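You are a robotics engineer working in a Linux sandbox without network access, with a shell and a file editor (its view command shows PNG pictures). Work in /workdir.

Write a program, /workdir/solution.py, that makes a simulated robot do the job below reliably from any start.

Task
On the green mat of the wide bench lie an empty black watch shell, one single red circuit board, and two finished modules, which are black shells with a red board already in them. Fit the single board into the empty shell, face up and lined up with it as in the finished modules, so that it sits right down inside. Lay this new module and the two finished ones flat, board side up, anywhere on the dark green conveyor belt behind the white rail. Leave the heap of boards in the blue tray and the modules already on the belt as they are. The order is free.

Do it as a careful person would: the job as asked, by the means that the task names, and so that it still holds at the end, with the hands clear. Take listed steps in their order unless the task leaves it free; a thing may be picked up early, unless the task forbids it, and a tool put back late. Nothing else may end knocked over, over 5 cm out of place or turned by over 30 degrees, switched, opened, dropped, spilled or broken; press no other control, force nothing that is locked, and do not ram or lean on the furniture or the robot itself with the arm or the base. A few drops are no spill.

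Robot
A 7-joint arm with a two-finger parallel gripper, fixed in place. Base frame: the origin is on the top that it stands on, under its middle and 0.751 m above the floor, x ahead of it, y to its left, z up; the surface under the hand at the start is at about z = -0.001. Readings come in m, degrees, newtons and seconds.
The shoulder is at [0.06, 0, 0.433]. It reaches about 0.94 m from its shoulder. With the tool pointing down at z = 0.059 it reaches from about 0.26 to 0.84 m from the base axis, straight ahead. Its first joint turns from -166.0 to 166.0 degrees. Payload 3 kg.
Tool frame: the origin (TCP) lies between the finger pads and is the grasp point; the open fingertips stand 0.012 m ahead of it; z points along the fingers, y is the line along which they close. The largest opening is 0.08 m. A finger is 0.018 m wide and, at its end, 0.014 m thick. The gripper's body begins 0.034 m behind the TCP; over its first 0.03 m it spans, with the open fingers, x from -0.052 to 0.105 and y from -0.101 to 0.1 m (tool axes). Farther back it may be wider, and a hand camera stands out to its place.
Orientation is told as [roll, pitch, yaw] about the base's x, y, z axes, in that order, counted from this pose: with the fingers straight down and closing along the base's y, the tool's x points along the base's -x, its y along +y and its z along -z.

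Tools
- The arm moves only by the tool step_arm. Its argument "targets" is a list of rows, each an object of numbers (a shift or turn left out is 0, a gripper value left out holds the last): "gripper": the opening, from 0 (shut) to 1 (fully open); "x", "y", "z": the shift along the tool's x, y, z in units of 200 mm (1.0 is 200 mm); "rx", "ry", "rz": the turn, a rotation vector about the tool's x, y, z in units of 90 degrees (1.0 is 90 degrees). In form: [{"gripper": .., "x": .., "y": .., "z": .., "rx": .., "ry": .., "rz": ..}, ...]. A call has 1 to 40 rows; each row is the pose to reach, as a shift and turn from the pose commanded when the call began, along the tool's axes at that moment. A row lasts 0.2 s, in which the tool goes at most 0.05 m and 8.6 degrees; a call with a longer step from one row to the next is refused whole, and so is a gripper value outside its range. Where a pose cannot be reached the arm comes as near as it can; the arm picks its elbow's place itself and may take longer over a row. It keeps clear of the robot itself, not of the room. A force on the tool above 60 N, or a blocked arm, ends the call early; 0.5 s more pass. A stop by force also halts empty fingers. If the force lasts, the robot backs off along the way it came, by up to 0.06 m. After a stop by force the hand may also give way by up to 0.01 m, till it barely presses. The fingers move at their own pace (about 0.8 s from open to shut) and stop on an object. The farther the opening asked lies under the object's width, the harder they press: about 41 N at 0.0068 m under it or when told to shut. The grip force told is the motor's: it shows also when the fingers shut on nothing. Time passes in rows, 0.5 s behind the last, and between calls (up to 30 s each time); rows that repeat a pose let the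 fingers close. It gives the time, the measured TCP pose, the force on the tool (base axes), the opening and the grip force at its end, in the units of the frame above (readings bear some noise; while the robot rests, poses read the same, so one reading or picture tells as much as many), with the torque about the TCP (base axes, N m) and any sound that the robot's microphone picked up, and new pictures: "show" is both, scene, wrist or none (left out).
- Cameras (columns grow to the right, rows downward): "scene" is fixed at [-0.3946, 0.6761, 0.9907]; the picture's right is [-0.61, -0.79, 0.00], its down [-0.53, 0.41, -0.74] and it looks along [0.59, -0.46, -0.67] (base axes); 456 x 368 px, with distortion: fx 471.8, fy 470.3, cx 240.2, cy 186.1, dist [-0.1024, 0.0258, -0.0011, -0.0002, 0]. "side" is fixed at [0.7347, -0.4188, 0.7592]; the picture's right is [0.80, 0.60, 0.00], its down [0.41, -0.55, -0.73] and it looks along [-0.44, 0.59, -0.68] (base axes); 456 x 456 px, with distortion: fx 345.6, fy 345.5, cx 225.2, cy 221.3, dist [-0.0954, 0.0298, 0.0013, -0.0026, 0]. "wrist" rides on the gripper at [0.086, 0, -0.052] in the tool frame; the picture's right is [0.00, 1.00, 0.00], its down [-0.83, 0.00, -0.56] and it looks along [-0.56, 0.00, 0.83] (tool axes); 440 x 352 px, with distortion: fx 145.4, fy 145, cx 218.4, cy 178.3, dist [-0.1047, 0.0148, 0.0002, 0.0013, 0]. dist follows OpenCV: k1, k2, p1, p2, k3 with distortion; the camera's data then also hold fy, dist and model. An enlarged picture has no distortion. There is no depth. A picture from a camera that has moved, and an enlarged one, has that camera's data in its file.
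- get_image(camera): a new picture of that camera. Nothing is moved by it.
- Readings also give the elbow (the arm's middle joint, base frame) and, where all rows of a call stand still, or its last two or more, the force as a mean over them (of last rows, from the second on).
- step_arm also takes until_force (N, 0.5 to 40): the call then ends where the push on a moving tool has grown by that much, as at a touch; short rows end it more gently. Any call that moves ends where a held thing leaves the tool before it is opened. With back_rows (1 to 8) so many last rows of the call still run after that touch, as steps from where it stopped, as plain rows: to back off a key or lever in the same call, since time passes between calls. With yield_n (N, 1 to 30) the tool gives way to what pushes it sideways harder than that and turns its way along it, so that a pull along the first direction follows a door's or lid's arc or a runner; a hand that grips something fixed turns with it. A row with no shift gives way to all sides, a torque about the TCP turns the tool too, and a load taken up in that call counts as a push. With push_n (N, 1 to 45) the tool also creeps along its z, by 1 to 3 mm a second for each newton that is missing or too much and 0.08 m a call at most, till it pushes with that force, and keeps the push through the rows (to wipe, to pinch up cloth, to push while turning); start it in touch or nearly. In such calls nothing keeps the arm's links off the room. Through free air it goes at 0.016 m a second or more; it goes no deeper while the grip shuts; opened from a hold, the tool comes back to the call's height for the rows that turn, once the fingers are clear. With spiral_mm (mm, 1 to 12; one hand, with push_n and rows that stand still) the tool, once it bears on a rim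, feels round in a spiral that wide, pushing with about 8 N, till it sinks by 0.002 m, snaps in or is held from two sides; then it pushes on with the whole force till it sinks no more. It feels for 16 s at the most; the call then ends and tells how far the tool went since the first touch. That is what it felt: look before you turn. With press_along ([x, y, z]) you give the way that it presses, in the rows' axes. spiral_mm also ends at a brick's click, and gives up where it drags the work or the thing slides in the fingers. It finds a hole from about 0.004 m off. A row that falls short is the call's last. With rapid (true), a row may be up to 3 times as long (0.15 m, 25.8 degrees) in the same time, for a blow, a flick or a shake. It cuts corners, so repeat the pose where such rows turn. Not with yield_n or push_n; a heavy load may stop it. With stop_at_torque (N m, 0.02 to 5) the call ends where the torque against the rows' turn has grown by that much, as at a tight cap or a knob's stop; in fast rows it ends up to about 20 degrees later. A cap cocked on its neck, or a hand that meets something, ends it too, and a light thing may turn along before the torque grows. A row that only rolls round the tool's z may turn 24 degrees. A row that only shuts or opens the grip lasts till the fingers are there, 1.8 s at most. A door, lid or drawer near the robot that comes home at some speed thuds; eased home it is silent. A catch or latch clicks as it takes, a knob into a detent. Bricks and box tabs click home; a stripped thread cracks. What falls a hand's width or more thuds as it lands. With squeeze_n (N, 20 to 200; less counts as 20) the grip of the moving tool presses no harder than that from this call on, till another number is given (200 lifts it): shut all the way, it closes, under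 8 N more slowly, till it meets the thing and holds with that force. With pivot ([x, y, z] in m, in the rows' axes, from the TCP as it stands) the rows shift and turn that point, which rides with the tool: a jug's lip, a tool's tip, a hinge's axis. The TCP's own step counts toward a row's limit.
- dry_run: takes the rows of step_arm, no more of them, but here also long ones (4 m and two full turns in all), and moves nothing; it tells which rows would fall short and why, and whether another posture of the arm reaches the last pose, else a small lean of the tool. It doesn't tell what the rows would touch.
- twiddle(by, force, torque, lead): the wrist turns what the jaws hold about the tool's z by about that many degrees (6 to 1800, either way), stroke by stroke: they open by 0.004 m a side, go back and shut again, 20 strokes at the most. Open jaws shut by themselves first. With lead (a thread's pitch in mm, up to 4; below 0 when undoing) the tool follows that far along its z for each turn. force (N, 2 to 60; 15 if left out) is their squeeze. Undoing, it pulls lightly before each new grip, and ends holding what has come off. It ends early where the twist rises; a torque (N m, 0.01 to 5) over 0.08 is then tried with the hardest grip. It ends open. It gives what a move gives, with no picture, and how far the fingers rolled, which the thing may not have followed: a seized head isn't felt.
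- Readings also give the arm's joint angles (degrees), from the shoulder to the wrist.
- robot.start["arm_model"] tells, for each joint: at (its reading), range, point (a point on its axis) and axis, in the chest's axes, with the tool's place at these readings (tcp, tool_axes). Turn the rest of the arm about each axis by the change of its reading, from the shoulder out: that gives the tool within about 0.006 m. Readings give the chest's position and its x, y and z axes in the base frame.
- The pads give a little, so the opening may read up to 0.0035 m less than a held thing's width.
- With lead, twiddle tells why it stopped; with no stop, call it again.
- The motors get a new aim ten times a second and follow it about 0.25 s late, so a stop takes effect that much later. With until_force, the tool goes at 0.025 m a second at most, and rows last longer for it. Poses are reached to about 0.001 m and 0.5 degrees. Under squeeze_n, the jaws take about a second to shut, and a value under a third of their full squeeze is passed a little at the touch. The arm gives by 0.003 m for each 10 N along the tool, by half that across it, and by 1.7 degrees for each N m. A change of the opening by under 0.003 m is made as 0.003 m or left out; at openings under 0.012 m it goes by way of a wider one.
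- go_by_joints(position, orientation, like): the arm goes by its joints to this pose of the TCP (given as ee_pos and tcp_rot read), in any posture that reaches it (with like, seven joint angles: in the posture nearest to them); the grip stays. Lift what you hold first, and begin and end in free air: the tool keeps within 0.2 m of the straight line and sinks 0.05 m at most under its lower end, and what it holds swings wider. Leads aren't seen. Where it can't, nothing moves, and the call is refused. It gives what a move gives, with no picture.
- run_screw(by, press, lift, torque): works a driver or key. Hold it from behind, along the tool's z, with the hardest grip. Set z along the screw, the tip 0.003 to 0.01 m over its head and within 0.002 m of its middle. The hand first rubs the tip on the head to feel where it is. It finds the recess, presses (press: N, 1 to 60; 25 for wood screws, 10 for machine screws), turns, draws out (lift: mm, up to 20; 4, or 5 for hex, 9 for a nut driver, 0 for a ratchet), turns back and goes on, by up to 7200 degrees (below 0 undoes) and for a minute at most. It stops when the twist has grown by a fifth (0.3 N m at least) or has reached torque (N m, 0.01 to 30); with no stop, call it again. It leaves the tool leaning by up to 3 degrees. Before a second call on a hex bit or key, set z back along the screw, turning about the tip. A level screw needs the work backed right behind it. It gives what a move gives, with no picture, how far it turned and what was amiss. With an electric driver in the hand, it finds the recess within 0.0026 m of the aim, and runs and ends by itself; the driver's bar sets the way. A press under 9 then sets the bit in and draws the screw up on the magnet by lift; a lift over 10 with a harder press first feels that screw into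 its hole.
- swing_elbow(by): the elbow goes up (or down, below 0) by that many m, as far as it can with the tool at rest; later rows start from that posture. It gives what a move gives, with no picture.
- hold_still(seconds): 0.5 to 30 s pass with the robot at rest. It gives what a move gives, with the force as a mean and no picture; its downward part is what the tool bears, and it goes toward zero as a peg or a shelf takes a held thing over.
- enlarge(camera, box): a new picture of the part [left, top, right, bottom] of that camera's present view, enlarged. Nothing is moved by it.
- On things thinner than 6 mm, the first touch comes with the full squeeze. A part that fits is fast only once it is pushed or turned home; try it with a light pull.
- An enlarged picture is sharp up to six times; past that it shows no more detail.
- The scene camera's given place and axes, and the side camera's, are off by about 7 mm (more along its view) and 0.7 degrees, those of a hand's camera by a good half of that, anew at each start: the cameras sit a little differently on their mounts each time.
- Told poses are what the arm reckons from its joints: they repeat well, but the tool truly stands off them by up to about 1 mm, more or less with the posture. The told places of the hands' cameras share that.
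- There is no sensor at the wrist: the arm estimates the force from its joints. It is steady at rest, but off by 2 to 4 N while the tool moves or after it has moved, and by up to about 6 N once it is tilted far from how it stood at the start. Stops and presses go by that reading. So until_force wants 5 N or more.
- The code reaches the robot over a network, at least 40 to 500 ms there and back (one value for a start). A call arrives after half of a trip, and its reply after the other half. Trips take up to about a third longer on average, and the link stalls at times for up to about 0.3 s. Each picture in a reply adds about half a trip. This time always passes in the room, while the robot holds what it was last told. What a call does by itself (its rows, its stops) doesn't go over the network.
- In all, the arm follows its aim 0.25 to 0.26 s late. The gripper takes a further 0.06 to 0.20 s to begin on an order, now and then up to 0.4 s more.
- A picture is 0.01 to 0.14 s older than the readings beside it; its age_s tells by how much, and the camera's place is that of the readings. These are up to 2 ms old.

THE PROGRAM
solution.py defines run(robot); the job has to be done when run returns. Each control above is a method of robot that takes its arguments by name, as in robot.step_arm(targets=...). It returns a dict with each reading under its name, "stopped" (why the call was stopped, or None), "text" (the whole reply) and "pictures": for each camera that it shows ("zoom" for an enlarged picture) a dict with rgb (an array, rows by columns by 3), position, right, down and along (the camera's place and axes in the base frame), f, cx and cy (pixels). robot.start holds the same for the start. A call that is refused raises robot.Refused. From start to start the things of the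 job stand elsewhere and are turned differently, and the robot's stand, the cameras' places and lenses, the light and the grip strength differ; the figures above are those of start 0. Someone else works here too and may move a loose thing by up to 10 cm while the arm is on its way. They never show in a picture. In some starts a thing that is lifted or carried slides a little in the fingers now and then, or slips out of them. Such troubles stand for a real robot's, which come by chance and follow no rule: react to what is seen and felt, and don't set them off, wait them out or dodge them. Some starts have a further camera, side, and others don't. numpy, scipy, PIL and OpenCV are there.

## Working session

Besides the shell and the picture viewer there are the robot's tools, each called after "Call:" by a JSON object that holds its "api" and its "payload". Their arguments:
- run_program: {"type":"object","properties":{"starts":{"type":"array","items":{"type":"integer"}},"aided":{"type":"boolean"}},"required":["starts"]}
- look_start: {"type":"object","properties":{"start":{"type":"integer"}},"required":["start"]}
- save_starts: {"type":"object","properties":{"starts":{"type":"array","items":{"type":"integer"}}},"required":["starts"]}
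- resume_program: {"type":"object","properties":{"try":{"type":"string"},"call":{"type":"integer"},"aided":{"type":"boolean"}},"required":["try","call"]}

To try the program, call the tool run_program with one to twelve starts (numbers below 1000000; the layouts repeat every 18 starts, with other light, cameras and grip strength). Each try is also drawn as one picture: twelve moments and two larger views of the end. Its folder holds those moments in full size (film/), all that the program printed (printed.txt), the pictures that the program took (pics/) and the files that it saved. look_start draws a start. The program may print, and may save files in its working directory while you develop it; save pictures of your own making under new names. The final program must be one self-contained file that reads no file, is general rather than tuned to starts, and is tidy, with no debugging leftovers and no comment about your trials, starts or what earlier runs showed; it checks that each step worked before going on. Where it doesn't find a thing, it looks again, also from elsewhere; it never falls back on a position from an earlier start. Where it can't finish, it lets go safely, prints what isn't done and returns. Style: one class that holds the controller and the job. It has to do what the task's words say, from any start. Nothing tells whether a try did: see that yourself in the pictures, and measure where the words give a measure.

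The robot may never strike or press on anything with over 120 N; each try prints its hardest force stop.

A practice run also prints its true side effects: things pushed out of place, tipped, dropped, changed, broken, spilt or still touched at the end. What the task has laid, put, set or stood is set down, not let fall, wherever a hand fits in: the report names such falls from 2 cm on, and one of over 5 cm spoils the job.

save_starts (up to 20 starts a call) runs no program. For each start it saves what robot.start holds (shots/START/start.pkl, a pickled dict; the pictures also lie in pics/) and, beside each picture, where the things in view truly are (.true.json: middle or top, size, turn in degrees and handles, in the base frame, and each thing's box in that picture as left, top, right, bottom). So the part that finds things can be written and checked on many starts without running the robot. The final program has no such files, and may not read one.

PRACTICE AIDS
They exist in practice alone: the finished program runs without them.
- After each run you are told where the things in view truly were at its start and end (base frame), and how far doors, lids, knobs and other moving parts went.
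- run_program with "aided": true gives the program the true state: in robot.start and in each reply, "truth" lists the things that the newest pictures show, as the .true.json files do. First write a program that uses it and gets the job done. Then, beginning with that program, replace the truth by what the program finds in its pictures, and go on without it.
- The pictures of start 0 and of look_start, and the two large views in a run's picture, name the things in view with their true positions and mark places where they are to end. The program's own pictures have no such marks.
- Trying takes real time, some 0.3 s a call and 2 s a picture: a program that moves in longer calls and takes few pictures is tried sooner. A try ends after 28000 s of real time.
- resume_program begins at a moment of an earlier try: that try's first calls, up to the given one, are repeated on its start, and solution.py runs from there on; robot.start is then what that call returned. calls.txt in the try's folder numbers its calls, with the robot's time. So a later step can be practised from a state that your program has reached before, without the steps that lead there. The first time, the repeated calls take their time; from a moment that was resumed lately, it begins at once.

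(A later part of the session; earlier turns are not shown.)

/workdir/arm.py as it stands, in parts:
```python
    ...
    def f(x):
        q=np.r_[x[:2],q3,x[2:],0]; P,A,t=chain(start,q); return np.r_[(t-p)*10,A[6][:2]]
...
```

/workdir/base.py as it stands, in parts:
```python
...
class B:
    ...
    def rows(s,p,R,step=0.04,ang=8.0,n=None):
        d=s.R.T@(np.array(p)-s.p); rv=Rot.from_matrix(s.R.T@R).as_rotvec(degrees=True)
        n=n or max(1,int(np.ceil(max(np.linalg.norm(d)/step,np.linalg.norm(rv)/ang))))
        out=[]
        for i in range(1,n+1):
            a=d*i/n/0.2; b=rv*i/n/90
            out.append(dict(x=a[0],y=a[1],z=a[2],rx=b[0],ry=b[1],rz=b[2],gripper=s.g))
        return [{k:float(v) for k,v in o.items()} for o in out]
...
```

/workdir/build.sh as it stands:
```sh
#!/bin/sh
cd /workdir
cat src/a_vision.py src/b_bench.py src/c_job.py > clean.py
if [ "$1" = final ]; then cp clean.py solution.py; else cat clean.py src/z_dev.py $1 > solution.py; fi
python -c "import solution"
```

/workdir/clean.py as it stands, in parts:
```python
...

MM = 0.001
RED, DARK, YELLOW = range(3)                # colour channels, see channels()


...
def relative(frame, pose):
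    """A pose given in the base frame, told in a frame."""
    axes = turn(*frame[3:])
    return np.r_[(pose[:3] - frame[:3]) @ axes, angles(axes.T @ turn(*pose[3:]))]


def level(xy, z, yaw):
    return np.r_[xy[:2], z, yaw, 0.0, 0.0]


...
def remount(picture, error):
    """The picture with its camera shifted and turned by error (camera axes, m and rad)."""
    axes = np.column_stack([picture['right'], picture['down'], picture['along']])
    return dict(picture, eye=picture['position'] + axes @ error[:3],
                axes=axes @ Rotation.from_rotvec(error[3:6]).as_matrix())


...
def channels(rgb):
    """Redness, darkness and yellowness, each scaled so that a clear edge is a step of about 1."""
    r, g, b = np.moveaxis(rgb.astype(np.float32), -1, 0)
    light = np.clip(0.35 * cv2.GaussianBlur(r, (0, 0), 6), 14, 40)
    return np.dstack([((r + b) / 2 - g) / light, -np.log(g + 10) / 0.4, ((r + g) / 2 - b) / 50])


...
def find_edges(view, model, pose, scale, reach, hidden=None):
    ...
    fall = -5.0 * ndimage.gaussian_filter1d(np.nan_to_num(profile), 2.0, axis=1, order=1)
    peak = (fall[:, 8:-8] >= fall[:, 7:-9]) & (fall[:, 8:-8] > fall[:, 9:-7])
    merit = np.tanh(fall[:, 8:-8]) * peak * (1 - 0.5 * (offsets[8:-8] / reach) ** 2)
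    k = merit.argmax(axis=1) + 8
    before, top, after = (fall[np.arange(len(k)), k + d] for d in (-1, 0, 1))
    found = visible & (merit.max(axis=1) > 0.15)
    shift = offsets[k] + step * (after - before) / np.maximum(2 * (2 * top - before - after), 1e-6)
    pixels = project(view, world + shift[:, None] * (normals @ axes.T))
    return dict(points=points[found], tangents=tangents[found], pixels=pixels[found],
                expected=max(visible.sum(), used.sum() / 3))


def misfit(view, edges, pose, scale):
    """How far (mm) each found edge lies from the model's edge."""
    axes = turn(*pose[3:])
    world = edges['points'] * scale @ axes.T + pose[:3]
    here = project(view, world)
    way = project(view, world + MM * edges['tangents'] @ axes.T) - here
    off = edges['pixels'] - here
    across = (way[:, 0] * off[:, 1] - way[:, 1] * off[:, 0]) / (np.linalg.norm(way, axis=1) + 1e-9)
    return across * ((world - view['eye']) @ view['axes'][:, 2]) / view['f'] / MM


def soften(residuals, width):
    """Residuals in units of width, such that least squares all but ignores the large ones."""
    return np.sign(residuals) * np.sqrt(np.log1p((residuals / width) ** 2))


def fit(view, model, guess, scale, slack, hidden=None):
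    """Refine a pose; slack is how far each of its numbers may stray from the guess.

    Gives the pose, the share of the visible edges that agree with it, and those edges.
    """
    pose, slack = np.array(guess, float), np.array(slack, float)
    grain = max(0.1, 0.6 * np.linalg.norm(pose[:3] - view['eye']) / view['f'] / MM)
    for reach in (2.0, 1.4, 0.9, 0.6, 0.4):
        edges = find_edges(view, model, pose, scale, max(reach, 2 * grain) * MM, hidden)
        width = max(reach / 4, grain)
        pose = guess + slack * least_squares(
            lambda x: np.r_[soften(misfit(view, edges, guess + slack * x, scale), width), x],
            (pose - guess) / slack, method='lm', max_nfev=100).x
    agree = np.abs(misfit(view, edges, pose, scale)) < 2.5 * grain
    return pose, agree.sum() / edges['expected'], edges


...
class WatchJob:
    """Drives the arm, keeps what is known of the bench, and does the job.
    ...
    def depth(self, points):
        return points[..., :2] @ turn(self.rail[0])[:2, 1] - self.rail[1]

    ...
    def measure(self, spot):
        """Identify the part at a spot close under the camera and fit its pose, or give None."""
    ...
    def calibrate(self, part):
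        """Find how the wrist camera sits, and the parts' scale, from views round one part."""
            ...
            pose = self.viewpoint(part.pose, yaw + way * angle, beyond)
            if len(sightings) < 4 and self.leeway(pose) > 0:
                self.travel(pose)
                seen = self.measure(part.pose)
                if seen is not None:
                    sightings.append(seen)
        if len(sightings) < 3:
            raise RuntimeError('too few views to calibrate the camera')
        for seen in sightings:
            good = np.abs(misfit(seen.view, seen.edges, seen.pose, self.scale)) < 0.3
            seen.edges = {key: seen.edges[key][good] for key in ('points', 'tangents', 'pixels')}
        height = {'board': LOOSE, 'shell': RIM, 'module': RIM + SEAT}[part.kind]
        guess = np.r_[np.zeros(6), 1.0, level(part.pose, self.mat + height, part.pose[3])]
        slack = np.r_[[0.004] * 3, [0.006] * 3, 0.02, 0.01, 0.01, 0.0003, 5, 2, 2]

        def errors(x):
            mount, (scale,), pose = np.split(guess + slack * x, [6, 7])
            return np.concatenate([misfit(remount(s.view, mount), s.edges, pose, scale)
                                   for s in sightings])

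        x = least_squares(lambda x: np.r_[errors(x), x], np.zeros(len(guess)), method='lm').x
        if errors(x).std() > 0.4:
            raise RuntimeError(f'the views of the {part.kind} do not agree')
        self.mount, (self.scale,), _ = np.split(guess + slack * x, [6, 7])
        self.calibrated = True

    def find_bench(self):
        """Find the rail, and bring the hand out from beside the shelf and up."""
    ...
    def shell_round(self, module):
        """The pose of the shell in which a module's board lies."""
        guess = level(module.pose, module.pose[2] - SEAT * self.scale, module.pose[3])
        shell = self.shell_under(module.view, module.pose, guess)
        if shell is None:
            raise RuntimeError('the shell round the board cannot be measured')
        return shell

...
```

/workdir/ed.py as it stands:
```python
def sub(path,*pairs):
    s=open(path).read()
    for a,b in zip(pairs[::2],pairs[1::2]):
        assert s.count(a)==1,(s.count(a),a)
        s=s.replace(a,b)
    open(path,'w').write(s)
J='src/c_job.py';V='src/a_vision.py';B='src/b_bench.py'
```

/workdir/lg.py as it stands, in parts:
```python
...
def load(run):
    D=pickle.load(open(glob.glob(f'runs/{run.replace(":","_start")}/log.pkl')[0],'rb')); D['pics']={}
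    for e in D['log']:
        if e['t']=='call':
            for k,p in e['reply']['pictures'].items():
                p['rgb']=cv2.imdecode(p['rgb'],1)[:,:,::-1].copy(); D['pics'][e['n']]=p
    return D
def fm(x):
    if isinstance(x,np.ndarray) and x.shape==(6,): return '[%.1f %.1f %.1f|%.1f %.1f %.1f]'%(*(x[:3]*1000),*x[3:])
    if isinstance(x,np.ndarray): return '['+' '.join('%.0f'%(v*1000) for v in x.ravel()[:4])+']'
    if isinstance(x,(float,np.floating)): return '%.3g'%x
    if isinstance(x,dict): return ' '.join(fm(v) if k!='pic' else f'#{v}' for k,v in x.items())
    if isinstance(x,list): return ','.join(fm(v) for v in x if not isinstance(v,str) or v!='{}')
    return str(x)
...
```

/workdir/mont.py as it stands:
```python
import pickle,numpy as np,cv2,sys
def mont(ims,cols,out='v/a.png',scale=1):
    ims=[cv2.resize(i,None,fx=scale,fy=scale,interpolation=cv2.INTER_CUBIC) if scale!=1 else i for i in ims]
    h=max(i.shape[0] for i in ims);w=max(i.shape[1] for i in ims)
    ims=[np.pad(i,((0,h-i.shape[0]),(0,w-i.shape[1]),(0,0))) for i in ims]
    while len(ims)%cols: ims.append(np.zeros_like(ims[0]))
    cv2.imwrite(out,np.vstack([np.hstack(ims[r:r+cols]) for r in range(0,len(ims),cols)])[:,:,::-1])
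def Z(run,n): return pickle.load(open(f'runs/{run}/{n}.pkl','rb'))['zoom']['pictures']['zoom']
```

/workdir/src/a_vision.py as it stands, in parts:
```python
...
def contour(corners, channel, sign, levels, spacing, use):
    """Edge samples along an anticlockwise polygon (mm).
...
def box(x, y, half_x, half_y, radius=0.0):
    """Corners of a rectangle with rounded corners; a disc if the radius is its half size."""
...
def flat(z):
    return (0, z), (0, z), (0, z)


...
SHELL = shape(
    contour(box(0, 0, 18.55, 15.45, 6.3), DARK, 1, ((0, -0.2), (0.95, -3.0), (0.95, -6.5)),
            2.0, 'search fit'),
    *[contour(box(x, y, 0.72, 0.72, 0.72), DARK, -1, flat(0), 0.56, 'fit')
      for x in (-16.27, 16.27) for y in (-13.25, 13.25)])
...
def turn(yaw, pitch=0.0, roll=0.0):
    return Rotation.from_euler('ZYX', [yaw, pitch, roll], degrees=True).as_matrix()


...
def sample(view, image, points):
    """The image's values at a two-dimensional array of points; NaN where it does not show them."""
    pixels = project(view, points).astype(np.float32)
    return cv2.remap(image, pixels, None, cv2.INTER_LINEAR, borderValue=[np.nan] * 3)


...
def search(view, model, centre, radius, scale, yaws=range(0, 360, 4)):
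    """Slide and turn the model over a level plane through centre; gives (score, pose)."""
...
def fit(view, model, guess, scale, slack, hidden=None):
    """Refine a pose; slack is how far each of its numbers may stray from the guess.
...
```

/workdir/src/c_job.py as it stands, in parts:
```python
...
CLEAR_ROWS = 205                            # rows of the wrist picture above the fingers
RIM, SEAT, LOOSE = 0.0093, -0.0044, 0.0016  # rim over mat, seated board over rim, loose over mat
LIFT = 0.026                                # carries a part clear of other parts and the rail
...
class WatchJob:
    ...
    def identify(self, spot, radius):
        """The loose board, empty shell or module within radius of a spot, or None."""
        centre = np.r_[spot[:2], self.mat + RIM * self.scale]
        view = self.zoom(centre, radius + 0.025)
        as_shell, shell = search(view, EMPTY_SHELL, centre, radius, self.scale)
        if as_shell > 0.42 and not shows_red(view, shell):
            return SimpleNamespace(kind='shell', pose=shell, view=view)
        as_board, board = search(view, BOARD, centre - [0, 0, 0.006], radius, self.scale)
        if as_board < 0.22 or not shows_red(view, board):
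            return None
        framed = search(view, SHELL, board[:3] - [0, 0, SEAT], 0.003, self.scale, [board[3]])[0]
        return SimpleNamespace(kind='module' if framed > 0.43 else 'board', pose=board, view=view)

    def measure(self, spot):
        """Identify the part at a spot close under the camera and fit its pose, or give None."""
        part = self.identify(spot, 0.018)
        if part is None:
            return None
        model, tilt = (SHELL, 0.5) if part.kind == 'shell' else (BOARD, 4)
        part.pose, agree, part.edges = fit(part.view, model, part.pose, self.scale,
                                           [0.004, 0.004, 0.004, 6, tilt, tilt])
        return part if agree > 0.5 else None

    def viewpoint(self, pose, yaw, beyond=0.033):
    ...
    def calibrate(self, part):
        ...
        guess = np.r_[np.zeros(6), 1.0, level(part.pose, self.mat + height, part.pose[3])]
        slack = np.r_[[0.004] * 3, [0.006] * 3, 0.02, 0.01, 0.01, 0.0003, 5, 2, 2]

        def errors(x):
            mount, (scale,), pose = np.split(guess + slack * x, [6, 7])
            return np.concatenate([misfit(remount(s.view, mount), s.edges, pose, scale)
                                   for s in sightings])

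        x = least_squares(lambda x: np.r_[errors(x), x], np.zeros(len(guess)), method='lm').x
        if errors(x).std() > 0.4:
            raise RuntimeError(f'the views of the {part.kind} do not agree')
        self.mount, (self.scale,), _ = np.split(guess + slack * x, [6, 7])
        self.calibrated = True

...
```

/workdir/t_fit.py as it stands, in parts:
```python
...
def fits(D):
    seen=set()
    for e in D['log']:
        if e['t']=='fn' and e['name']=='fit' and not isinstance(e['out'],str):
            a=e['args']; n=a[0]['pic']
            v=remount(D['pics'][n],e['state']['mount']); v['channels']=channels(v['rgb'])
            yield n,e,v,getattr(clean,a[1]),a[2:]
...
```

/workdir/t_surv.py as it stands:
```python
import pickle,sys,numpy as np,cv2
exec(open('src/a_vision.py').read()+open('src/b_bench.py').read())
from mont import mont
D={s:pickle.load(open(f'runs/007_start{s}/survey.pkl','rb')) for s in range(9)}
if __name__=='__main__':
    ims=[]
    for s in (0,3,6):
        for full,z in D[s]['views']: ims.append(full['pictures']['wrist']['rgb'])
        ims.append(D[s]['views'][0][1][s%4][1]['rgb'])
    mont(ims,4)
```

```bash
cd /workdir && cat > t_press.py <<'E'
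from lg import *
for run in sys.argv[1:]:
    D=load(run); print('==',run); mat=None; s=''
    for e in D['log']:
        if e['t']=='call' and 'ee_pos' in e['reply']:
            r=e['reply']; c=e['ctx']; z=r['ee_pos'][2]*1e3
            if c[-2:]==['come_down','feel_down']: mat=z
            if c[-2:]==['insert','feel_down']: s+=' ins#%d %.1f'%(e['n'],z-mat)
            if c[-2:]==['take','feel_down']: s+=' take %.1f'%(z-mat)
            if c[-2:]==['set_down','feel_down']: s+=' set %.1f'%(z-mat)
            if c[-2:]==['press','feel_down']: s+=' | touch#%d %.1f(%.0f)'%(e['n'],z-mat,r['wrist_force'][2]); p0=np.array(r['ee_pos'][:2])
            if 'push_n' in e['kw']: s+=' %.1f(%.0fN,%.1f)'%(z-mat,r['wrist_force'][2],np.linalg.norm(r['ee_pos'][:2]-p0)*1e3)
            if 'left' in str(r['stopped']): txt=r['text']
    print(s)
print(txt[:900])
E
python t_press.py 009:0 009:1 009:2 009:3 009:5 009:12; python lg.py 009:3 174 181
```

```text
== 009:0
 take 0.2 ins#63 4.0 | touch#78 7.9(1) 6.4(22N,0.6) take 0.3 take 0.3 set -2.6 take 0.5 set -2.8 take 0.2 set -0.6
== 009:1
 take -0.3 ins#49 3.8 | touch#63 7.7(1) 6.2(21N,0.7) take 0.0 take -0.2 take 0.0 set -3.4 take -0.2 set 0.6 take 0.1 set -2.9
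== 009:2
 take 0.2 take 0.0 ins#106 3.6 | touch#122 7.5(1) 6.2(22N,0.9) take -0.3 set -3.9 take -0.1 set -4.1 take -0.2 set -1.8
== 009:3
 take -0.1 take -0.1 ins#87 3.8 | touch#103 7.7(-2) 6.4(22N,1.1) take -0.1 set -4.0 take -0.1 set -3.2 take 0.0 take 0.1 take 0.0 set -3.8
== 009:5
 take -0.2 ins#57 4.3 ins#64 8.3 ins#74 5.2 ins#89 4.8 ins#104 4.7 | touch#120 7.3(2) 6.0(21N,1.2) | touch#139 6.2(2) 6.0(21N,1.2) 5.8(33N,4.0) 5.6(46N,5.4) | touch#159 6.1(3) 6.2(22N,1.0) 5.9(32N,2.4) 5.7(45N,4.0) take -0.2 set -3.0 take 0.0 set -4.4 take -0.2 set -4.0 take -4.3 take -4.2 take -4.2
== 009:12
 take 0.0 ins#49 2.6 | touch#63 7.7(2) 6.1(21N,0.8) take -0.1 set -3.3 take -0.4 set -3.8 take -0.2 set -3.6 take -4.4
time: 325.6
ee_pos: [0.3298, 0.0403, 0.0293]
tcp_rot: [0.4, -0.1, 52.2]
wrist_force: [-0.5, -3.4, 0.8]
moment: [0.19, -0.03, -0.12]
opening: 0.022
finger_force: 0.0
joint angles: [-3.3, 41.6, 14.5, 162.9, 22.3, -25.0, -64.8]
elbow: [0.33, 0.0051, 0.616]
joints allow a turn about the tool's z of: [210.0, -220.0]
chest position: [-0.0, 0.0001, 0.433]
chest axes: [[1.0, 0.0, 0.0], [0.0, 1.0, 0.0], [0.0, 0.0, 1.0]]
stopped in row 3: the held thing left the tool; the commanded pose is now the measured one
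174 t278 step deliver/take  [329.8 41.0 16.4|51.9 0.1 0.1] o46.7 F [0 0 2] q357 [ 21  33 -76]   
   175 board_at  -> [336.2 48.4 -4.7|232.0 0.8 -0.2] 
176 t282 step take/feel_down {'until_force': 5} [329.8 41.3 3.4|51.9 0.1 0.1] o46.7 F [-1  0  1] q357 [ 20  32 -75]  stopped in row 9: the force on the tool changed by as much as was asked; th 
177 t283 step deliver/take  [330.6 39.8 4.4|51.9 0.1 0.1] o46.7 F [ 0 -3  0] q357 [ 20  32 -76]   
178 t284 step deliver/take  [329.8 40.8 3.7|51.9 -0.3 -0.1] o46.7 F [ 0 -1  0] q357 [ 20  31 -75]   
179 t286 step take/jaws  [330.3 40.6 3.8|51.9 -0.3 -0.1] o31.7 F [-1 -1  0] q357 [ 20  31 -75]   
180 t288 step take/rise  [329.9 41.0 29.4|52.0 -0.4 -0.1] o19.9 F [ 0  0 -1] q357 [ 21  32 -75]  stopped in row 3: the held thing left the tool; the commanded pose is now t 
   180 deliver  -> raised a part slipped out of the fingers 
   180 work  -> raised a part slipped out of the fingers 
181 t289 step release/jaws  [330.0 41.0 29.4|52.0 -0.4 -0.1] o29.8 F [ 0  0 -1] q357 [ 21  32 -75]   
```

```bash
cd /workdir && python lg.py 009:5 14 76 measure,board_at,shell_under x | cut -c1-150 | sed 's/ \[[^>]*->/ ->/; s/#[^>]*->/ ->/'; python t_fit.py 009:5 56 58 65 129
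```

```text
   22 measure -> board [534.3 -23.1 6.1|223.6 -0.7 0.0] 
   24 measure -> board [533.9 -23.6 6.0|223.5 -1.8 0.0] 
   27 measure -> board [524.8 -22.2 6.3|223.7 -1.3 0.3] 
   29 measure -> board [518.7 -29.5 5.8|223.5 -2.1 0.2] 
   31 measure -> board [528.5 -31.6 -0.0|223.5 -0.4 0.2] 
   34 board_at -> [528.6 -32.1 -0.2|223.5 -0.8 0.0] 
   41 board_at -> [528.5 -32.5 24.3|-137.5 -0.8 0.4] 
   45 board_at -> [771.9 2.8 23.4|60.4 0.0 0.4] 
   46 measure -> None 
   50 board_at -> [724.8 -0.3 24.5|52.0 0.0 -0.1] 
   51 measure -> shell [753.6 -36.1 5.6|59.3 0.1 -0.1] 
   54 board_at -> [753.5 -36.5 13.4|59.0 -0.1 0.1] 
   54 shell_under  -> [752.8 -34.6 4.9|59.9 -0.0 0.1] 
   56 board_at -> [752.5 -34.7 8.4|59.8 -0.2 -0.5] 
   56 shell_under  -> [752.7 -34.9 5.2|59.8 -0.1 0.1] 
   58 board_at -> [753.4 -34.7 3.8|60.7 0.9 1.2] 
   61 board_at -> [751.6 -35.5 13.6|59.7 0.7 0.1] 
   61 shell_under  -> [753.1 -34.2 5.1|60.3 -0.1 0.1] 
   63 board_at -> [753.4 -34.1 8.6|60.1 -0.2 -0.4] 
   63 shell_under  -> [753.1 -34.2 5.4|60.4 -0.3 0.2] 
   65 board_at -> [754.2 -33.9 7.8|60.0 -0.1 -0.5] 
   68 board_at -> [752.2 -33.9 12.9|60.5 0.1 0.7] 
   68 shell_under  -> [753.0 -34.2 5.0|60.2 0.1 0.2] 
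   73 board_at -> [752.7 -34.4 7.8|60.0 -0.4 -0.6] 
   73 shell_under  -> [752.7 -34.3 5.5|60.4 -0.2 0.1] 
   75 board_at -> [753.4 -34.0 4.2|60.2 -0.6 -0.3] 
```

View /workdir/v/a.png

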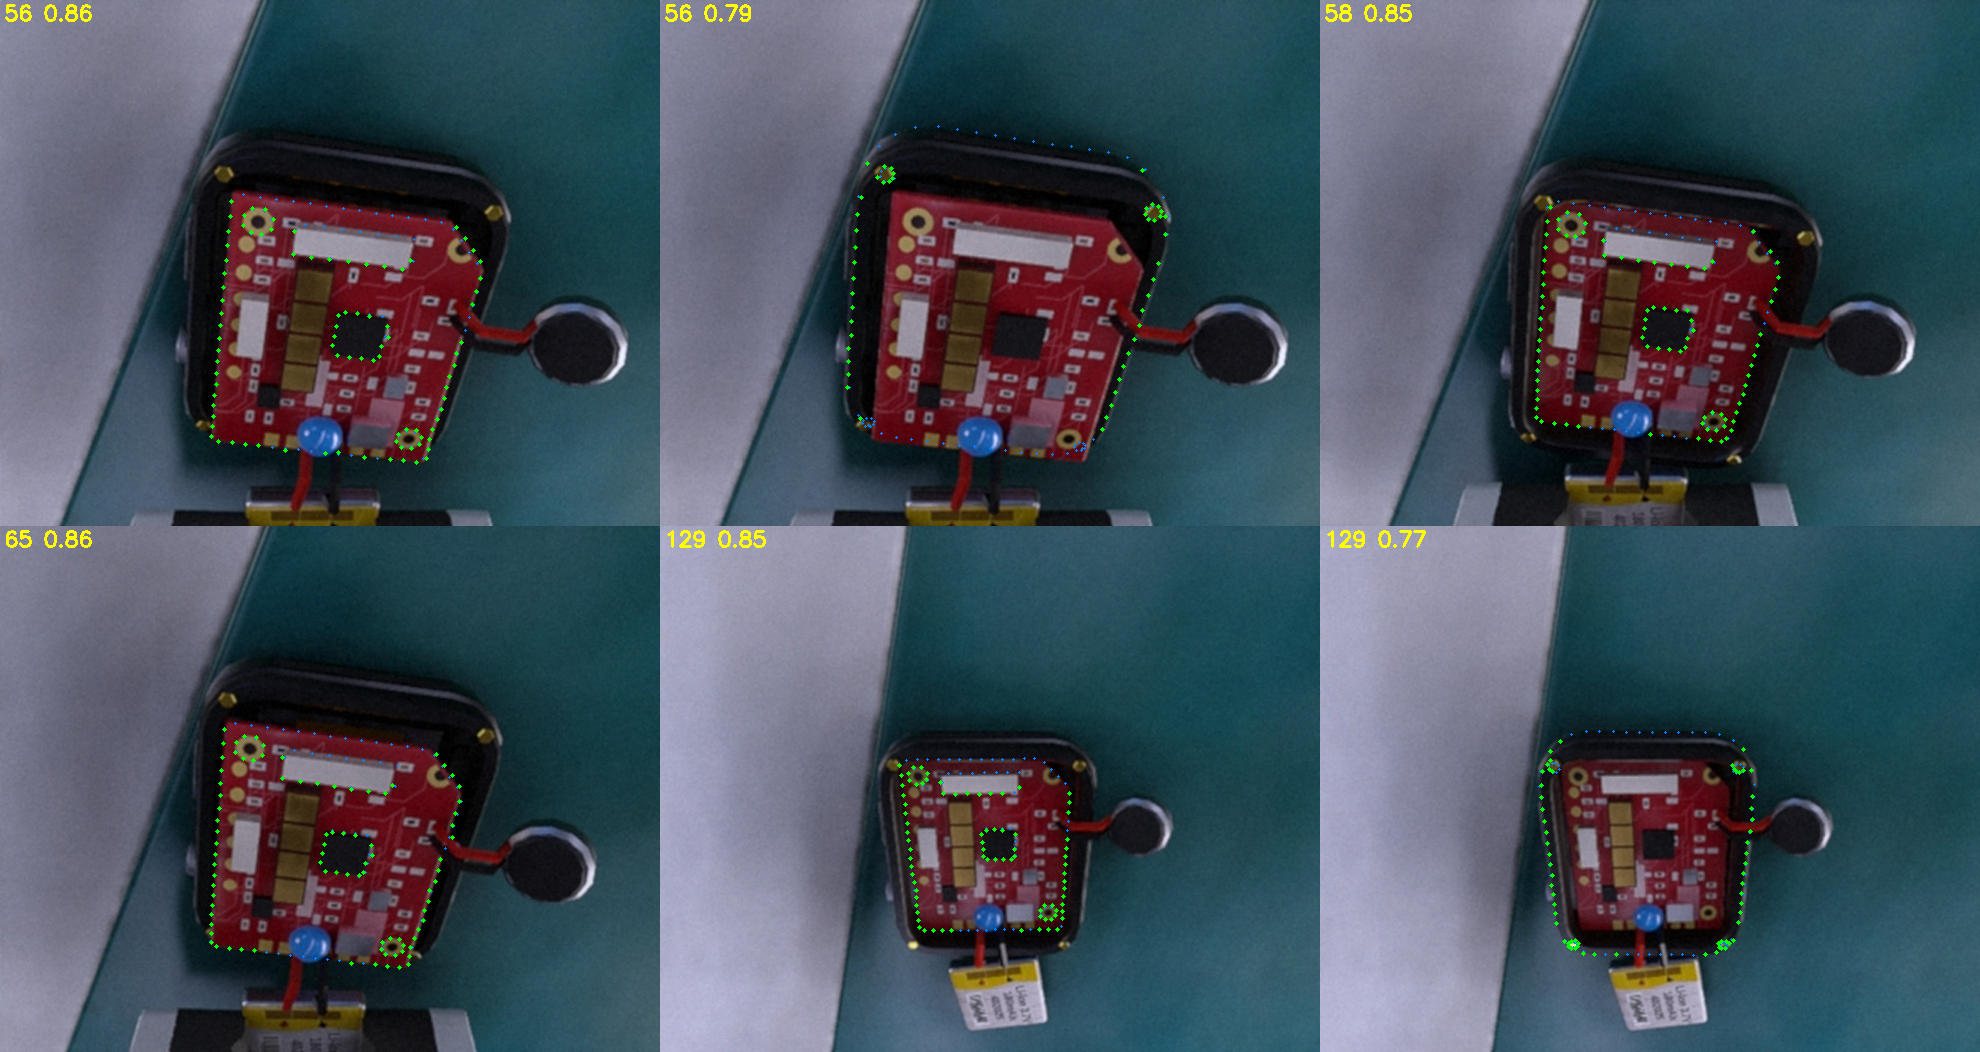

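```bash
cd /workdir && cp clean.py old1.py && cat > t_cons.py <<'E'
# replays calibration and measurements with a given build; prints consistency figures
from lg import *
import importlib
from types import SimpleNamespace as NS
from multiprocessing import Pool
C=importlib.import_module(sys.argv[1])
def one(run):
    cv2.setNumThreads(1)
    D=load(run); L=[e for e in D['log'] if e['t']=='fn']
    job=C.WatchJob(NS(start=D['start'])); M=[]; n=0
    for e in D['log']:
        n=e.get('n',n)
        if e['t']=='fn' and e['name']=='measure': M.append((n,e))
    def meas(n,e):
        def zoom(*a):
            v=C.remount(D['pics'][n],job.mount); v['channels']=C.channels(v['rgb']); return v
        job.zoom=zoom; job.mat=e['state']['mat']; job.rail=e['state']['rail']; return C.WatchJob.measure(job,e['args'][0])
    S=[meas(n,e) for n,e in M if 'calibrate' in e['ctx']]; S=[s for s in S if s][-4:]; it=iter(S[1:]+[None]*9)
    job.visit=lambda p:S[0]; job.travel=lambda p:0; job.leeway=lambda p:1; job.measure=lambda p:next(it)
    job.calibrate(S[0]); out=f'{run} cal {fm(np.r_[job.mount[:3],np.degrees(job.mount[3:])])} {job.scale:.3f}'; offs=[]; ks=''
    for n,e in M:
        if 'calibrate' in e['ctx']: continue
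        p=meas(n,e)
        if p is None: ks+=f' {n}:None'; continue
        belt=job.depth(p.pose)>0; z=(p.pose[2]-job.mat+.004*belt)*1e3
        ks+=f' {p.kind[0].upper() if belt else p.kind[0]}{z:.1f}'
        if p.kind=='module':
            try: o=C.relative(job.shell_round(p),p.pose); offs.append(o[:3]*1e3); ks+='/%.1f'%(o[2]*1e3)
            except RuntimeError: ks+=f'/{n}:X'
    return out+' xy %s+-%s\n  '%(np.mean(offs,0)[:2].round(2),np.std(offs,0)[:2].round(2))+ks
with Pool(6) as p: print('\n'.join(p.map(one,sys.argv[2:])))
E
nproc; R="009:0 009:1 009:2 009:3 009:5 009:12"; export OMP_NUM_THREADS=1; python t_cons.py old1 $R
python - <<'E'
from ed import *
sub(V,"""pixels=pixels[found],
                expected""","""pixels=pixels[found],
                outer=outer[used][found], expected""",
'''def misfit(view, edges, pose, scale):
    """How far (mm) each found edge lies from the model's edge."""''','''def misfit(view, edges, pose, scale, swell):
    """How far (mm) each found edge lies from the model's; blur makes the outline swell (mm)."""''',
"/ view['f'] / MM\n\n\ndef soften","/ view['f'] / MM - swell * edges['outer']\n\n\ndef soften",
"""    pose, slack = np.array(guess, float), np.array(slack, float)
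""","""    pose, slack, x = np.array(guess, float), np.array(slack, float), np.zeros(7)
""",
"""        pose = guess + slack * least_squares(
            lambda x: np.r_[soften(misfit(view, edges, guess + slack * x, scale), width), x],
            (pose - guess) / slack, method='lm', max_nfev=100).x
    agree = np.abs(misfit(view, edges, pose, scale)) < 2.5 * grain
    return pose, agree.sum() / edges['expected'], edges
""","""        x = least_squares(
            lambda x: np.r_[soften(misfit(view, edges, guess + slack * x[:6], scale, SWELL * x[6]), width), x],
            x, method='lm', max_nfev=100).x
        pose = guess + slack * x[:6]
    agree = np.abs(misfit(view, edges, pose, scale, SWELL * x[6])) < 2.5 * grain
    return pose, agree.sum() / edges.pop('expected'), {key: edges[key][agree] for key in edges}
""",
"MM = 0.001\n","MM = 0.001\nSWELL = 0.3                                 # how far (mm) blur may shift an outline\n",
"""    return np.dstack([((r + b) / 2 - g) / light, -np.log(g + 10) / 0.4, ((r + g) / 2 - b) / 50])""",
"""    red = ((r + b) / 2 - g) / light
    return np.dstack([red, np.minimum(red, 0) - np.log(g + 10) / 0.4, ((r + g) / 2 - b) / 50])""",
"Redness, darkness and","Redness, blackness and")
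sub(J,"""        for seen in sightings:
            good = np.abs(misfit(seen.view, seen.edges, seen.pose, self.scale)) < 0.3
            seen.edges = {key: seen.edges[key][good] for key in ('points', 'tangents', 'pixels')}
""","",
"np.zeros(6), 1.0, level(part.pose","np.zeros(6), 1.0, 0.0, level(part.pose",
"[0.006] * 3, 0.02, 0.01","[0.006] * 3, 0.02, SWELL, 0.01",
"mount, (scale,), pose = np.split(guess + slack * x, [6, 7])","mount, (scale, swell), pose = np.split(guess + slack * x, [6, 8])",
"s.edges, pose, scale)","s.edges, pose, scale, swell)",
"self.mount, (self.scale,), _ = np.split(guess + slack * x, [6, 7])","self.mount, (self.scale, _), _ = np.split(guess + slack * x, [6, 8])")
E
./build.sh; python t_cons.py clean $R
```

```text
2
009:0 cal [-2.1 4.6 0.7|-0.1 -0.1 0.2] 1.005 xy [ 0.23 -0.04]+-[0.18 0.08]
   b1.6 s9.2 m5.4/-3.3 m4.1/-4.5 m4.0/-4.6 M4.0/-4.5 m4.2/-4.4 M3.8/-4.1 m4.0/-4.0 M3.7/-4.2
009:1 cal [1.6 2.7 -1.4|-0.2 0.0 0.1] 1.010 xy [ 0.12 -0.04]+-[0.31 0.08]
   b1.4 s7.3 m5.2/-2.5 m3.5/-3.8 m3.7/-3.7 m3.7/-3.4 B3.3 m3.4/-3.6 M3.0/173:X m3.7/-3.5 M3.2/-4.3 M2.9/-3.9
009:2 cal [3.0 4.0 -0.9|-0.1 0.0 0.1] 1.002 xy [ 0.16 -0.  ]+-[0.29 0.12]
   b1.5 b1.5 s3.3 s8.6 m5.7/-3.0 m4.6/-4.3 B3.6 m4.4/-3.6 B3.6 M3.7/-3.3 m4.5/-3.7 B3.8 M3.7/-3.6 M3.9/-3.9
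009:3 cal [3.3 0.9 -1.8|-0.0 0.0 0.1] 1.009 xy [ 0.32 -0.06]+-[0.3  0.13]
   b1.6 b1.8 73:None s8.0 m5.4/-3.2 m4.5/-4.2 M4.1/-4.2 m4.4/-3.9 B4.1 M3.9/-4.0 m4.1/-3.4 m4.2/-3.3 m4.2/-3.4 B4.3 M3.9/-4.6
009:5 cal [1.1 5.0 9.4|-0.1 0.0 0.1] 1.020 xy [ 0.09 -0.02]+-[0.35 0.17]
   b2.1 s7.8 s7.8 s8.2 m5.4/-2.3 m4.5/-3.1 m4.3/-3.7 m4.1/-2.6 M4.0/188:X m4.2/-4.3 B4.3 M4.2/-4.2 m4.0/-3.2 B4.2 M4.0/-3.9 287:None M3.8/-4.3 358:None M3.7/-4.1 428:None M4.1/-4.0
009:12 cal [-0.7 0.9 3.1|-0.2 -0.2 0.4] 0.999 xy [ 0.16 -0.03]+-[0.12 0.04]
   b1.4 s8.6 m5.2/-3.1 m4.0/-3.8 M4.1/-3.9 m3.8/-4.2 B3.5 B3.9 m4.0/-4.0 M3.9/-3.9 M2.7/-4.3 214:None B4.2 B3.9 B3.9 M3.9/-3.7 M3.6/-3.9
009:0 cal [-2.1 4.6 0.7|-0.1 -0.1 0.2] 1.003 xy [ 0.15 -0.03]+-[0.13 0.1 ]
   b2.1 s8.9 m5.9/-3.4 m4.8/-4.1 m4.6/-4.1 M4.9/-4.1 m4.3/-4.5 M4.2/-4.2 m4.5/-3.8 M4.6/-4.1
009:1 cal [1.7 2.9 -1.7|-0.2 -0.0 0.1] 1.001 xy [ 0.26 -0.05]+-[0.25 0.07]
   b1.6 s7.9 m5.5/-4.0 m4.2/-4.4 m3.9/-4.3 m4.0/-4.7 M3.9/-4.6 m3.7/-4.5 M4.4/-4.4 m4.1/-4.8 M4.5/-4.7 M4.1/-4.3
009:2 cal [3.1 4.1 -1.0|-0.1 0.0 0.1] 0.998 xy [-0.04  0.02]+-[0.2  0.08]
   b1.6 b1.9 s8.2 s8.5 m5.7/-3.8 m4.8/-4.3 M4.6/-4.3 m4.3/-4.3 M4.5/-4.1 M4.1/-4.2 m4.5/-4.3 M5.0/-4.0 M3.8/-4.6 M4.3/-4.3
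009:3 cal [3.3 1.0 -1.9|-0.0 0.0 0.1] 1.004 xy [-0.04  0.01]+-[0.17 0.11]
   b1.7 b1.9 s8.3 s8.3 m5.6/-3.6 m4.9/-4.2 M5.4/-4.0 m4.7/-4.4 M4.6/-4.6 M4.3/-4.5 m4.4/-4.6 m4.4/-4.7 m4.3/-4.7 M5.1/-4.4 M4.4/-4.5
009:5 cal [1.2 6.9 6.5|-0.1 -0.0 0.1] 1.011 xy [ 0.13 -0.03]+-[0.34 0.1 ]
   b5.6 s11.8 s11.4 s7.9 m8.9/109:X m8.1/-4.2 m7.7/-4.4 m7.8/-4.5 M7.9/-4.8 m8.0/-4.5 M8.7/-4.4 M8.2/-4.4 m7.8/-4.4 M7.8/-5.0 M7.8/-4.6 287:None M7.6/-4.6 358:None M7.5/-4.8 428:None M8.0/-4.5
009:12 cal [-0.7 0.9 3.0|-0.2 -0.2 0.4] 0.995 xy [ 0.15 -0.01]+-[0.2  0.04]
   b1.7 s8.6 m5.6/-3.4 m4.4/-4.0 M4.5/-4.4 m3.7/-4.2 B4.3 M4.5/-4.2 m4.3/-4.0 M4.4/-4.4 M3.4/-4.4 214:None M4.3/-4.4 M4.3/-4.3 M4.4/-4.2 M4.0/-4.5 M3.9/-4.4
```

```bash
cd /workdir && python - <<'E'
from ed import *
sub(V,"x, method='lm', max_nfev=100).x","x, ftol=1e-4, max_nfev=15).x")
sub(J,"np.zeros(len(guess)), method='lm').x","np.zeros(len(guess))).x",
"""        framed = search(view, SHELL, board[:3] - [0, 0, SEAT], 0.003, self.scale, [board[3]])[0]
        return SimpleNamespace(kind='module' if framed > 0.43 else 'board', pose=board, view=view)
""",'''        return SimpleNamespace(kind=self.kind_of(view, board), pose=board, view=view)

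    def kind_of(self, view, board):
        """Tell a module from the loose board by the shell's outline round it."""
        framed = search(view, SHELL, board[:3] - [0, 0, SEAT], 0.003, self.scale, [board[3]])[0]
        return 'module' if framed > 0.43 else 'board'
''',
"""        return part if agree > 0.5 else None
""","""        if part.kind != 'shell':
            part.kind = self.kind_of(part.view, part.pose)
        return part if agree > 0.5 else None
""")
sub('t_cons.py',"        if p.kind=='module':\n","        if p.kind!='shell' and .33<(q:=C.search(p.view,C.SHELL,p.pose[:3]-[0,0,C.SEAT],.003,job.scale,[p.pose[3]])[0])<.53: ks+='(%.2f)'%q\n        if p.kind=='module':\n")
E
./build.sh; R="009:0 009:1 009:2 009:3 009:5 009:12"; export OMP_NUM_THREADS=1; time python t_cons.py clean $R; python t_id.py
```

```text
009:0 cal [-2.1 4.6 0.7|-0.1 -0.1 0.2] 1.003 xy [ 0.16 -0.03]+-[0.14 0.09]
   b2.1(0.34) s8.9 m5.9/-3.4 m4.8/-4.1 m4.6/-4.1 M4.9/-4.1 m4.3/-4.5 M4.2/-4.2 m4.5/-3.8 M4.6/-4.0
009:1 cal [1.7 2.9 -1.6|-0.2 -0.0 0.1] 1.001 xy [ 0.26 -0.05]+-[0.24 0.07]
   b1.7(0.35) s7.9 m5.6/-4.0 m4.2/-4.4 m3.9/-4.3 m4.0/-4.7 M4.0/-4.5 m3.7/-4.5 M4.4/-4.4 m4.1/-4.8 M4.5/-4.7 M4.1/-4.3
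009:2 cal [3.1 4.1 -1.0|-0.1 0.0 0.1] 0.998 xy [-0.03  0.02]+-[0.2  0.08]
   b1.6 b1.9(0.39) 71:None s8.5 m5.7/-3.8 m4.8/-4.3 M4.7/-4.3 m4.3/-4.3 M4.6/-4.1 M4.1/-4.2 m4.5/-4.3 M5.0/-4.0 M3.8/-4.6 M4.3/-4.3
009:3 cal [3.3 1.0 -1.9|-0.0 0.0 0.1] 1.004 xy [-0.04  0.01]+-[0.16 0.11]
   b1.7 b1.9 s8.3 s8.3 m5.6/-3.6 m4.9/-4.2 M5.4/-4.0 m4.7/-4.4 M4.6/-4.6 M4.3/-4.5 m4.4/-4.6 m4.5/-4.7 m4.3/-4.7 M5.1/-4.3 M4.4/-4.5
009:5 cal [1.2 5.1 9.2|-0.1 -0.0 0.1] 1.012 xy [ 0.14 -0.03]+-[0.31 0.1 ]
   b2.4 s8.5 s8.2 s8.8 m5.9/109:X m4.9/-4.2 m4.5/-4.4 m4.6/-4.5 M4.7/-4.7 m4.8/-4.4 M5.5(0.50)/-4.3 M5.0/-4.4 m4.6/-4.4 M4.7(0.49)/-4.9 M4.5/-4.6 287:None M4.4/-4.6 358:None M4.3/-4.8 428:None M4.9/-4.4
009:12 cal [-0.7 0.9 3.0|-0.2 -0.2 0.4] 0.995 xy [ 0.13 -0.01]+-[0.2  0.04]
   b1.7 s8.6 m5.6/-3.4 m4.4/-3.9 M4.5/-4.4 m3.7/-4.2 B4.3(0.41) M4.5(0.51)/-4.2 m4.3/-4.0 M4.4/-4.4 B3.4(0.43) 214:None M4.2/-4.4 M4.3(0.53)/-4.3 M4.4(0.50)/-4.2 M4.0/-4.5 M3.9/-4.3
0 18 [0.43 0.53 0.21 0.23 0.01] [0.67 0.94 0.45 0.32 0.45]
1 18 [0.34 0.31 0.6  0.44 0.58] [0.56 0.9  0.86 0.58 1.  ]
2 18 [0.33 0.32 0.77 0.56 0.58] [0.61 0.91 0.88 0.68 0.97]
3 18 [0.17 0.15 0.24 0.81 0.84] [0.31 0.42 0.6  0.95 1.  ]
real	0m23.586s
user	0m43.851s
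sys	0m0.982s
```

```bash
cd /workdir && cat > t_ring.py <<'E'
from t_fit import *
from multiprocessing import Pool
def feat(v,pose):
    out=[]
    for g in (0,7):
        pts=np.array([s[0][0] for s in contour(box(0,0,17.5+g,14.5+g,5),0,1,flat(4.4),2,'')])
        out.append(np.nanmedian(sample(v,v['channels'],(pose[:3]+pts@turn(*pose[3:]).T)[None])[0],0))
    return (out[0]-out[1])[:2]
def one(run):
    D=load(run); rows=[]; n=0
    for e in D['log']:
        n=e.get('n',n)
        if e['t']=='call' and e['name']=='enlarge': T=e['reply'].get('truth',[])
        if e['t']=='fn' and e['name']=='insert' and e['out'] is None: rows.append('ins')
        if e['t']=='fn' and isinstance(e['out'],dict) and (e['name']=='measure' or e['name']=='identify' and 'scan' in e['ctx']) and e['out']['kind']!='shell':
            v=remount(D['pics'][n],e['state']['mount']); v['channels']=channels(v['rgb'])
            loose=e['out']['kind']=='board' and 'ins' not in rows
            rows.append((loose,e['name']=='measure',*feat(v,e['out']['pose'])))
    return [r for r in rows if r!='ins']
with Pool(2) as p: R=np.array(sum(p.map(one,sys.argv[1:]),[]))
for l in (1,0):
    for m in (0,1):
        x=R[(R[:,0]==l)&(R[:,1]==m)][:,2:]; print(l,m,len(x),np.percentile(x,[0,5,50,95,100],axis=0).T.round(2).tolist())
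E
python t_ring.py 009:0 009:1 009:2 009:3 009:5 009:12; python lg.py 009:12 p 110 125 214 259
```

```text
1 0 8 [[0.15, 0.15, 0.22, 0.34, 0.39], [0.3, 0.3, 0.45, 0.63, 0.66]]
1 1 32 [[-0.09, -0.03, 0.34, 1.05, 1.16], [0.05, 0.27, 0.61, 1.1, 1.23]]
0 0 57 [[0.27, 0.3, 1.02, 1.51, 1.98], [0.39, 0.87, 1.99, 3.23, 3.63]]
0 1 67 [[0.37, 0.62, 1.09, 2.28, 2.57], [0.36, 0.82, 2.61, 4.02, 4.15]]
```

View /workdir/v/a.png

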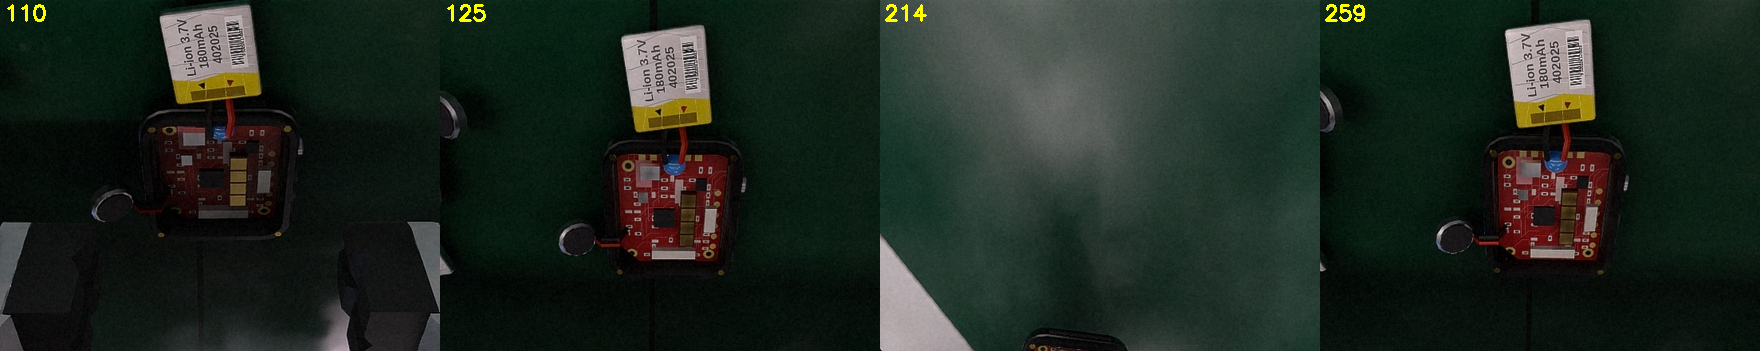

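```bash
cd /workdir && cat > pics.py <<'E'
from lg import *
ims=[]
for a in sys.argv[1:]:
    if ':' in a: D=load(a); run=a; continue
    im=D['pics'][int(a)]['rgb'].copy(); cv2.putText(im,run+' '+a,(4,20),0,.6,(255,255,0),2); ims.append(cv2.resize(im,(352,282),interpolation=cv2.INTER_AREA))
mont(ims,min(4,len(ims)))
E
python pics.py 009:2 71 009:3 73 009:5 46 51
```

```text
(no output)
```

View /workdir/v/a.png

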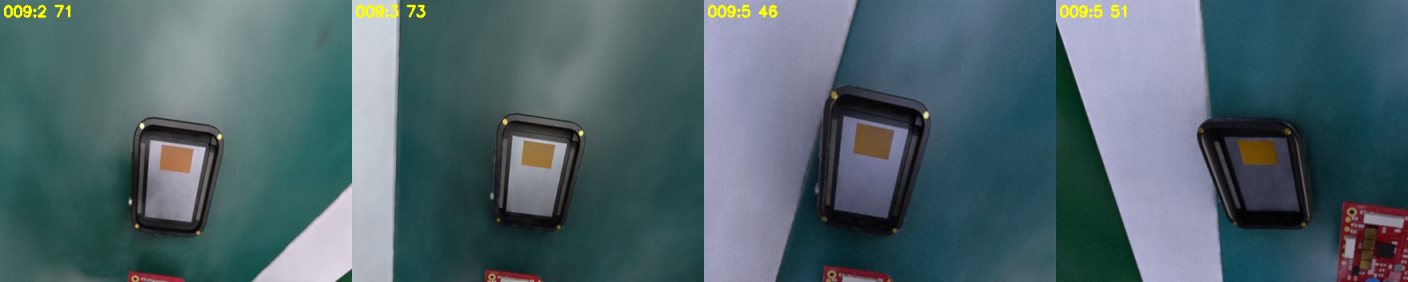

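```bash
cd /workdir && python - <<'E'
from ed import *
sub(J,"RIM, SEAT, LOOSE = 0.0093, -0.0044, 0.0016","RIM, SEAT, LOOSE = 0.0088, -0.0044, 0.0018")
E
./build.sh; cat > t_conv.py <<'E'
from t_fit import *
from multiprocessing import Pool
def one(run):
    cv2.setNumThreads(1); D=load(run); rng=np.random.default_rng(0); out=[]; done=set()
    for n,e,v,model,a in fits(D):
        k=e['args'][1][0]+':'+e['ctx'][-1]
        if (n,k) in done or 'calibrate' in e['ctx'] or (k[0]=='B' and rng.random()>.2) or (k=='S:shell_under' and rng.random()>.6): continue
        done.add((n,k)); res=[]
        ref=max((fit(v,model,a[0]+np.r_[rng.normal(0,.0007,3),0,0,0]*(i>0),*a[1:]) for i in range(5)),key=lambda r:r[1])
        for i in range(8):
            g=ref[0]+np.r_[rng.uniform(-.001,.001,2),0,rng.uniform(-3,3),0,0]; ray=g[:3]-v['eye']; g[:3]+=ray/ray[2]*rng.uniform(-.0015,.0015)
            p,ag,_=fit(v,model,g,*a[1:]); res.append((np.linalg.norm(p[:3]-ref[0][:3])*1e3,ag))
        out.append((k,run,n,ref[1],np.array(res)))
    return out
with Pool(2) as p: O=sum(p.map(one,sys.argv[1:]),[])
for k in sorted({o[0] for o in O}):
    X=np.concatenate([o[4] for o in O if o[0]==k]); bad=X[:,0]>.7
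    print(k,len(X),'bad %.2f'%bad.mean(),'med %.2f'%np.median(X[:,0]),'agree good',np.percentile(X[~bad,1],[0,10,50]).round(2),'bad',np.percentile(X[bad,1],[50,90,100]).round(2) if bad.any() else '')
E
export OMP_NUM_THREADS=1; time python t_conv.py 009:0 009:1 009:2 009:3 009:5 009:12;  python lg.py 009:2 71 71 search,fit x;python lg.py 009:5 46 46 search,fit x
```

```text
B:board_at 504 bad 0.00 med 0.01 agree good [0.41 0.63 0.82] bad [0.44 0.44 0.44]
B:measure 112 bad 0.00 med 0.09 agree good [0.72 0.76 0.87] bad 
S:measure 80 bad 0.15 med 0.03 agree good [0.51 0.91 0.96] bad [0.82 0.95 0.96]
S:shell_under 312 bad 0.26 med 0.40 agree good [0.29 0.66 0.81] bad [0.68 0.79 0.87]
   71 search #71,EMPTY_SHELL,[728 4 7],0.018,1 -> 0.639,[727.0 5.0 6.6|244.0 0.0 0.0] 
   71 fit #71,SHELL,[727.0 5.0 6.6|244.0 0.0 0.0],1,0.004,0.004,0.004,6,0.5,0.5 -> [727.9 5.6 0.7|249.7 -0.2 -0.1],0.653 
   46 search #46,EMPTY_SHELL,[749 -37 7],0.018,1.02 -> 0.603,[753.0 -37.0 7.3|52.0 0.0 0.0] 
   46 fit #46,SHELL,[753.0 -37.0 7.3|52.0 0.0 0.0],1.02,0.004,0.004,0.004,6,0.5, -> [752.9 -36.5 5.8|53.7 0.1 -0.0],0.421 
real	0m32.848s
user	0m59.238s
sys	0m0.220s
```

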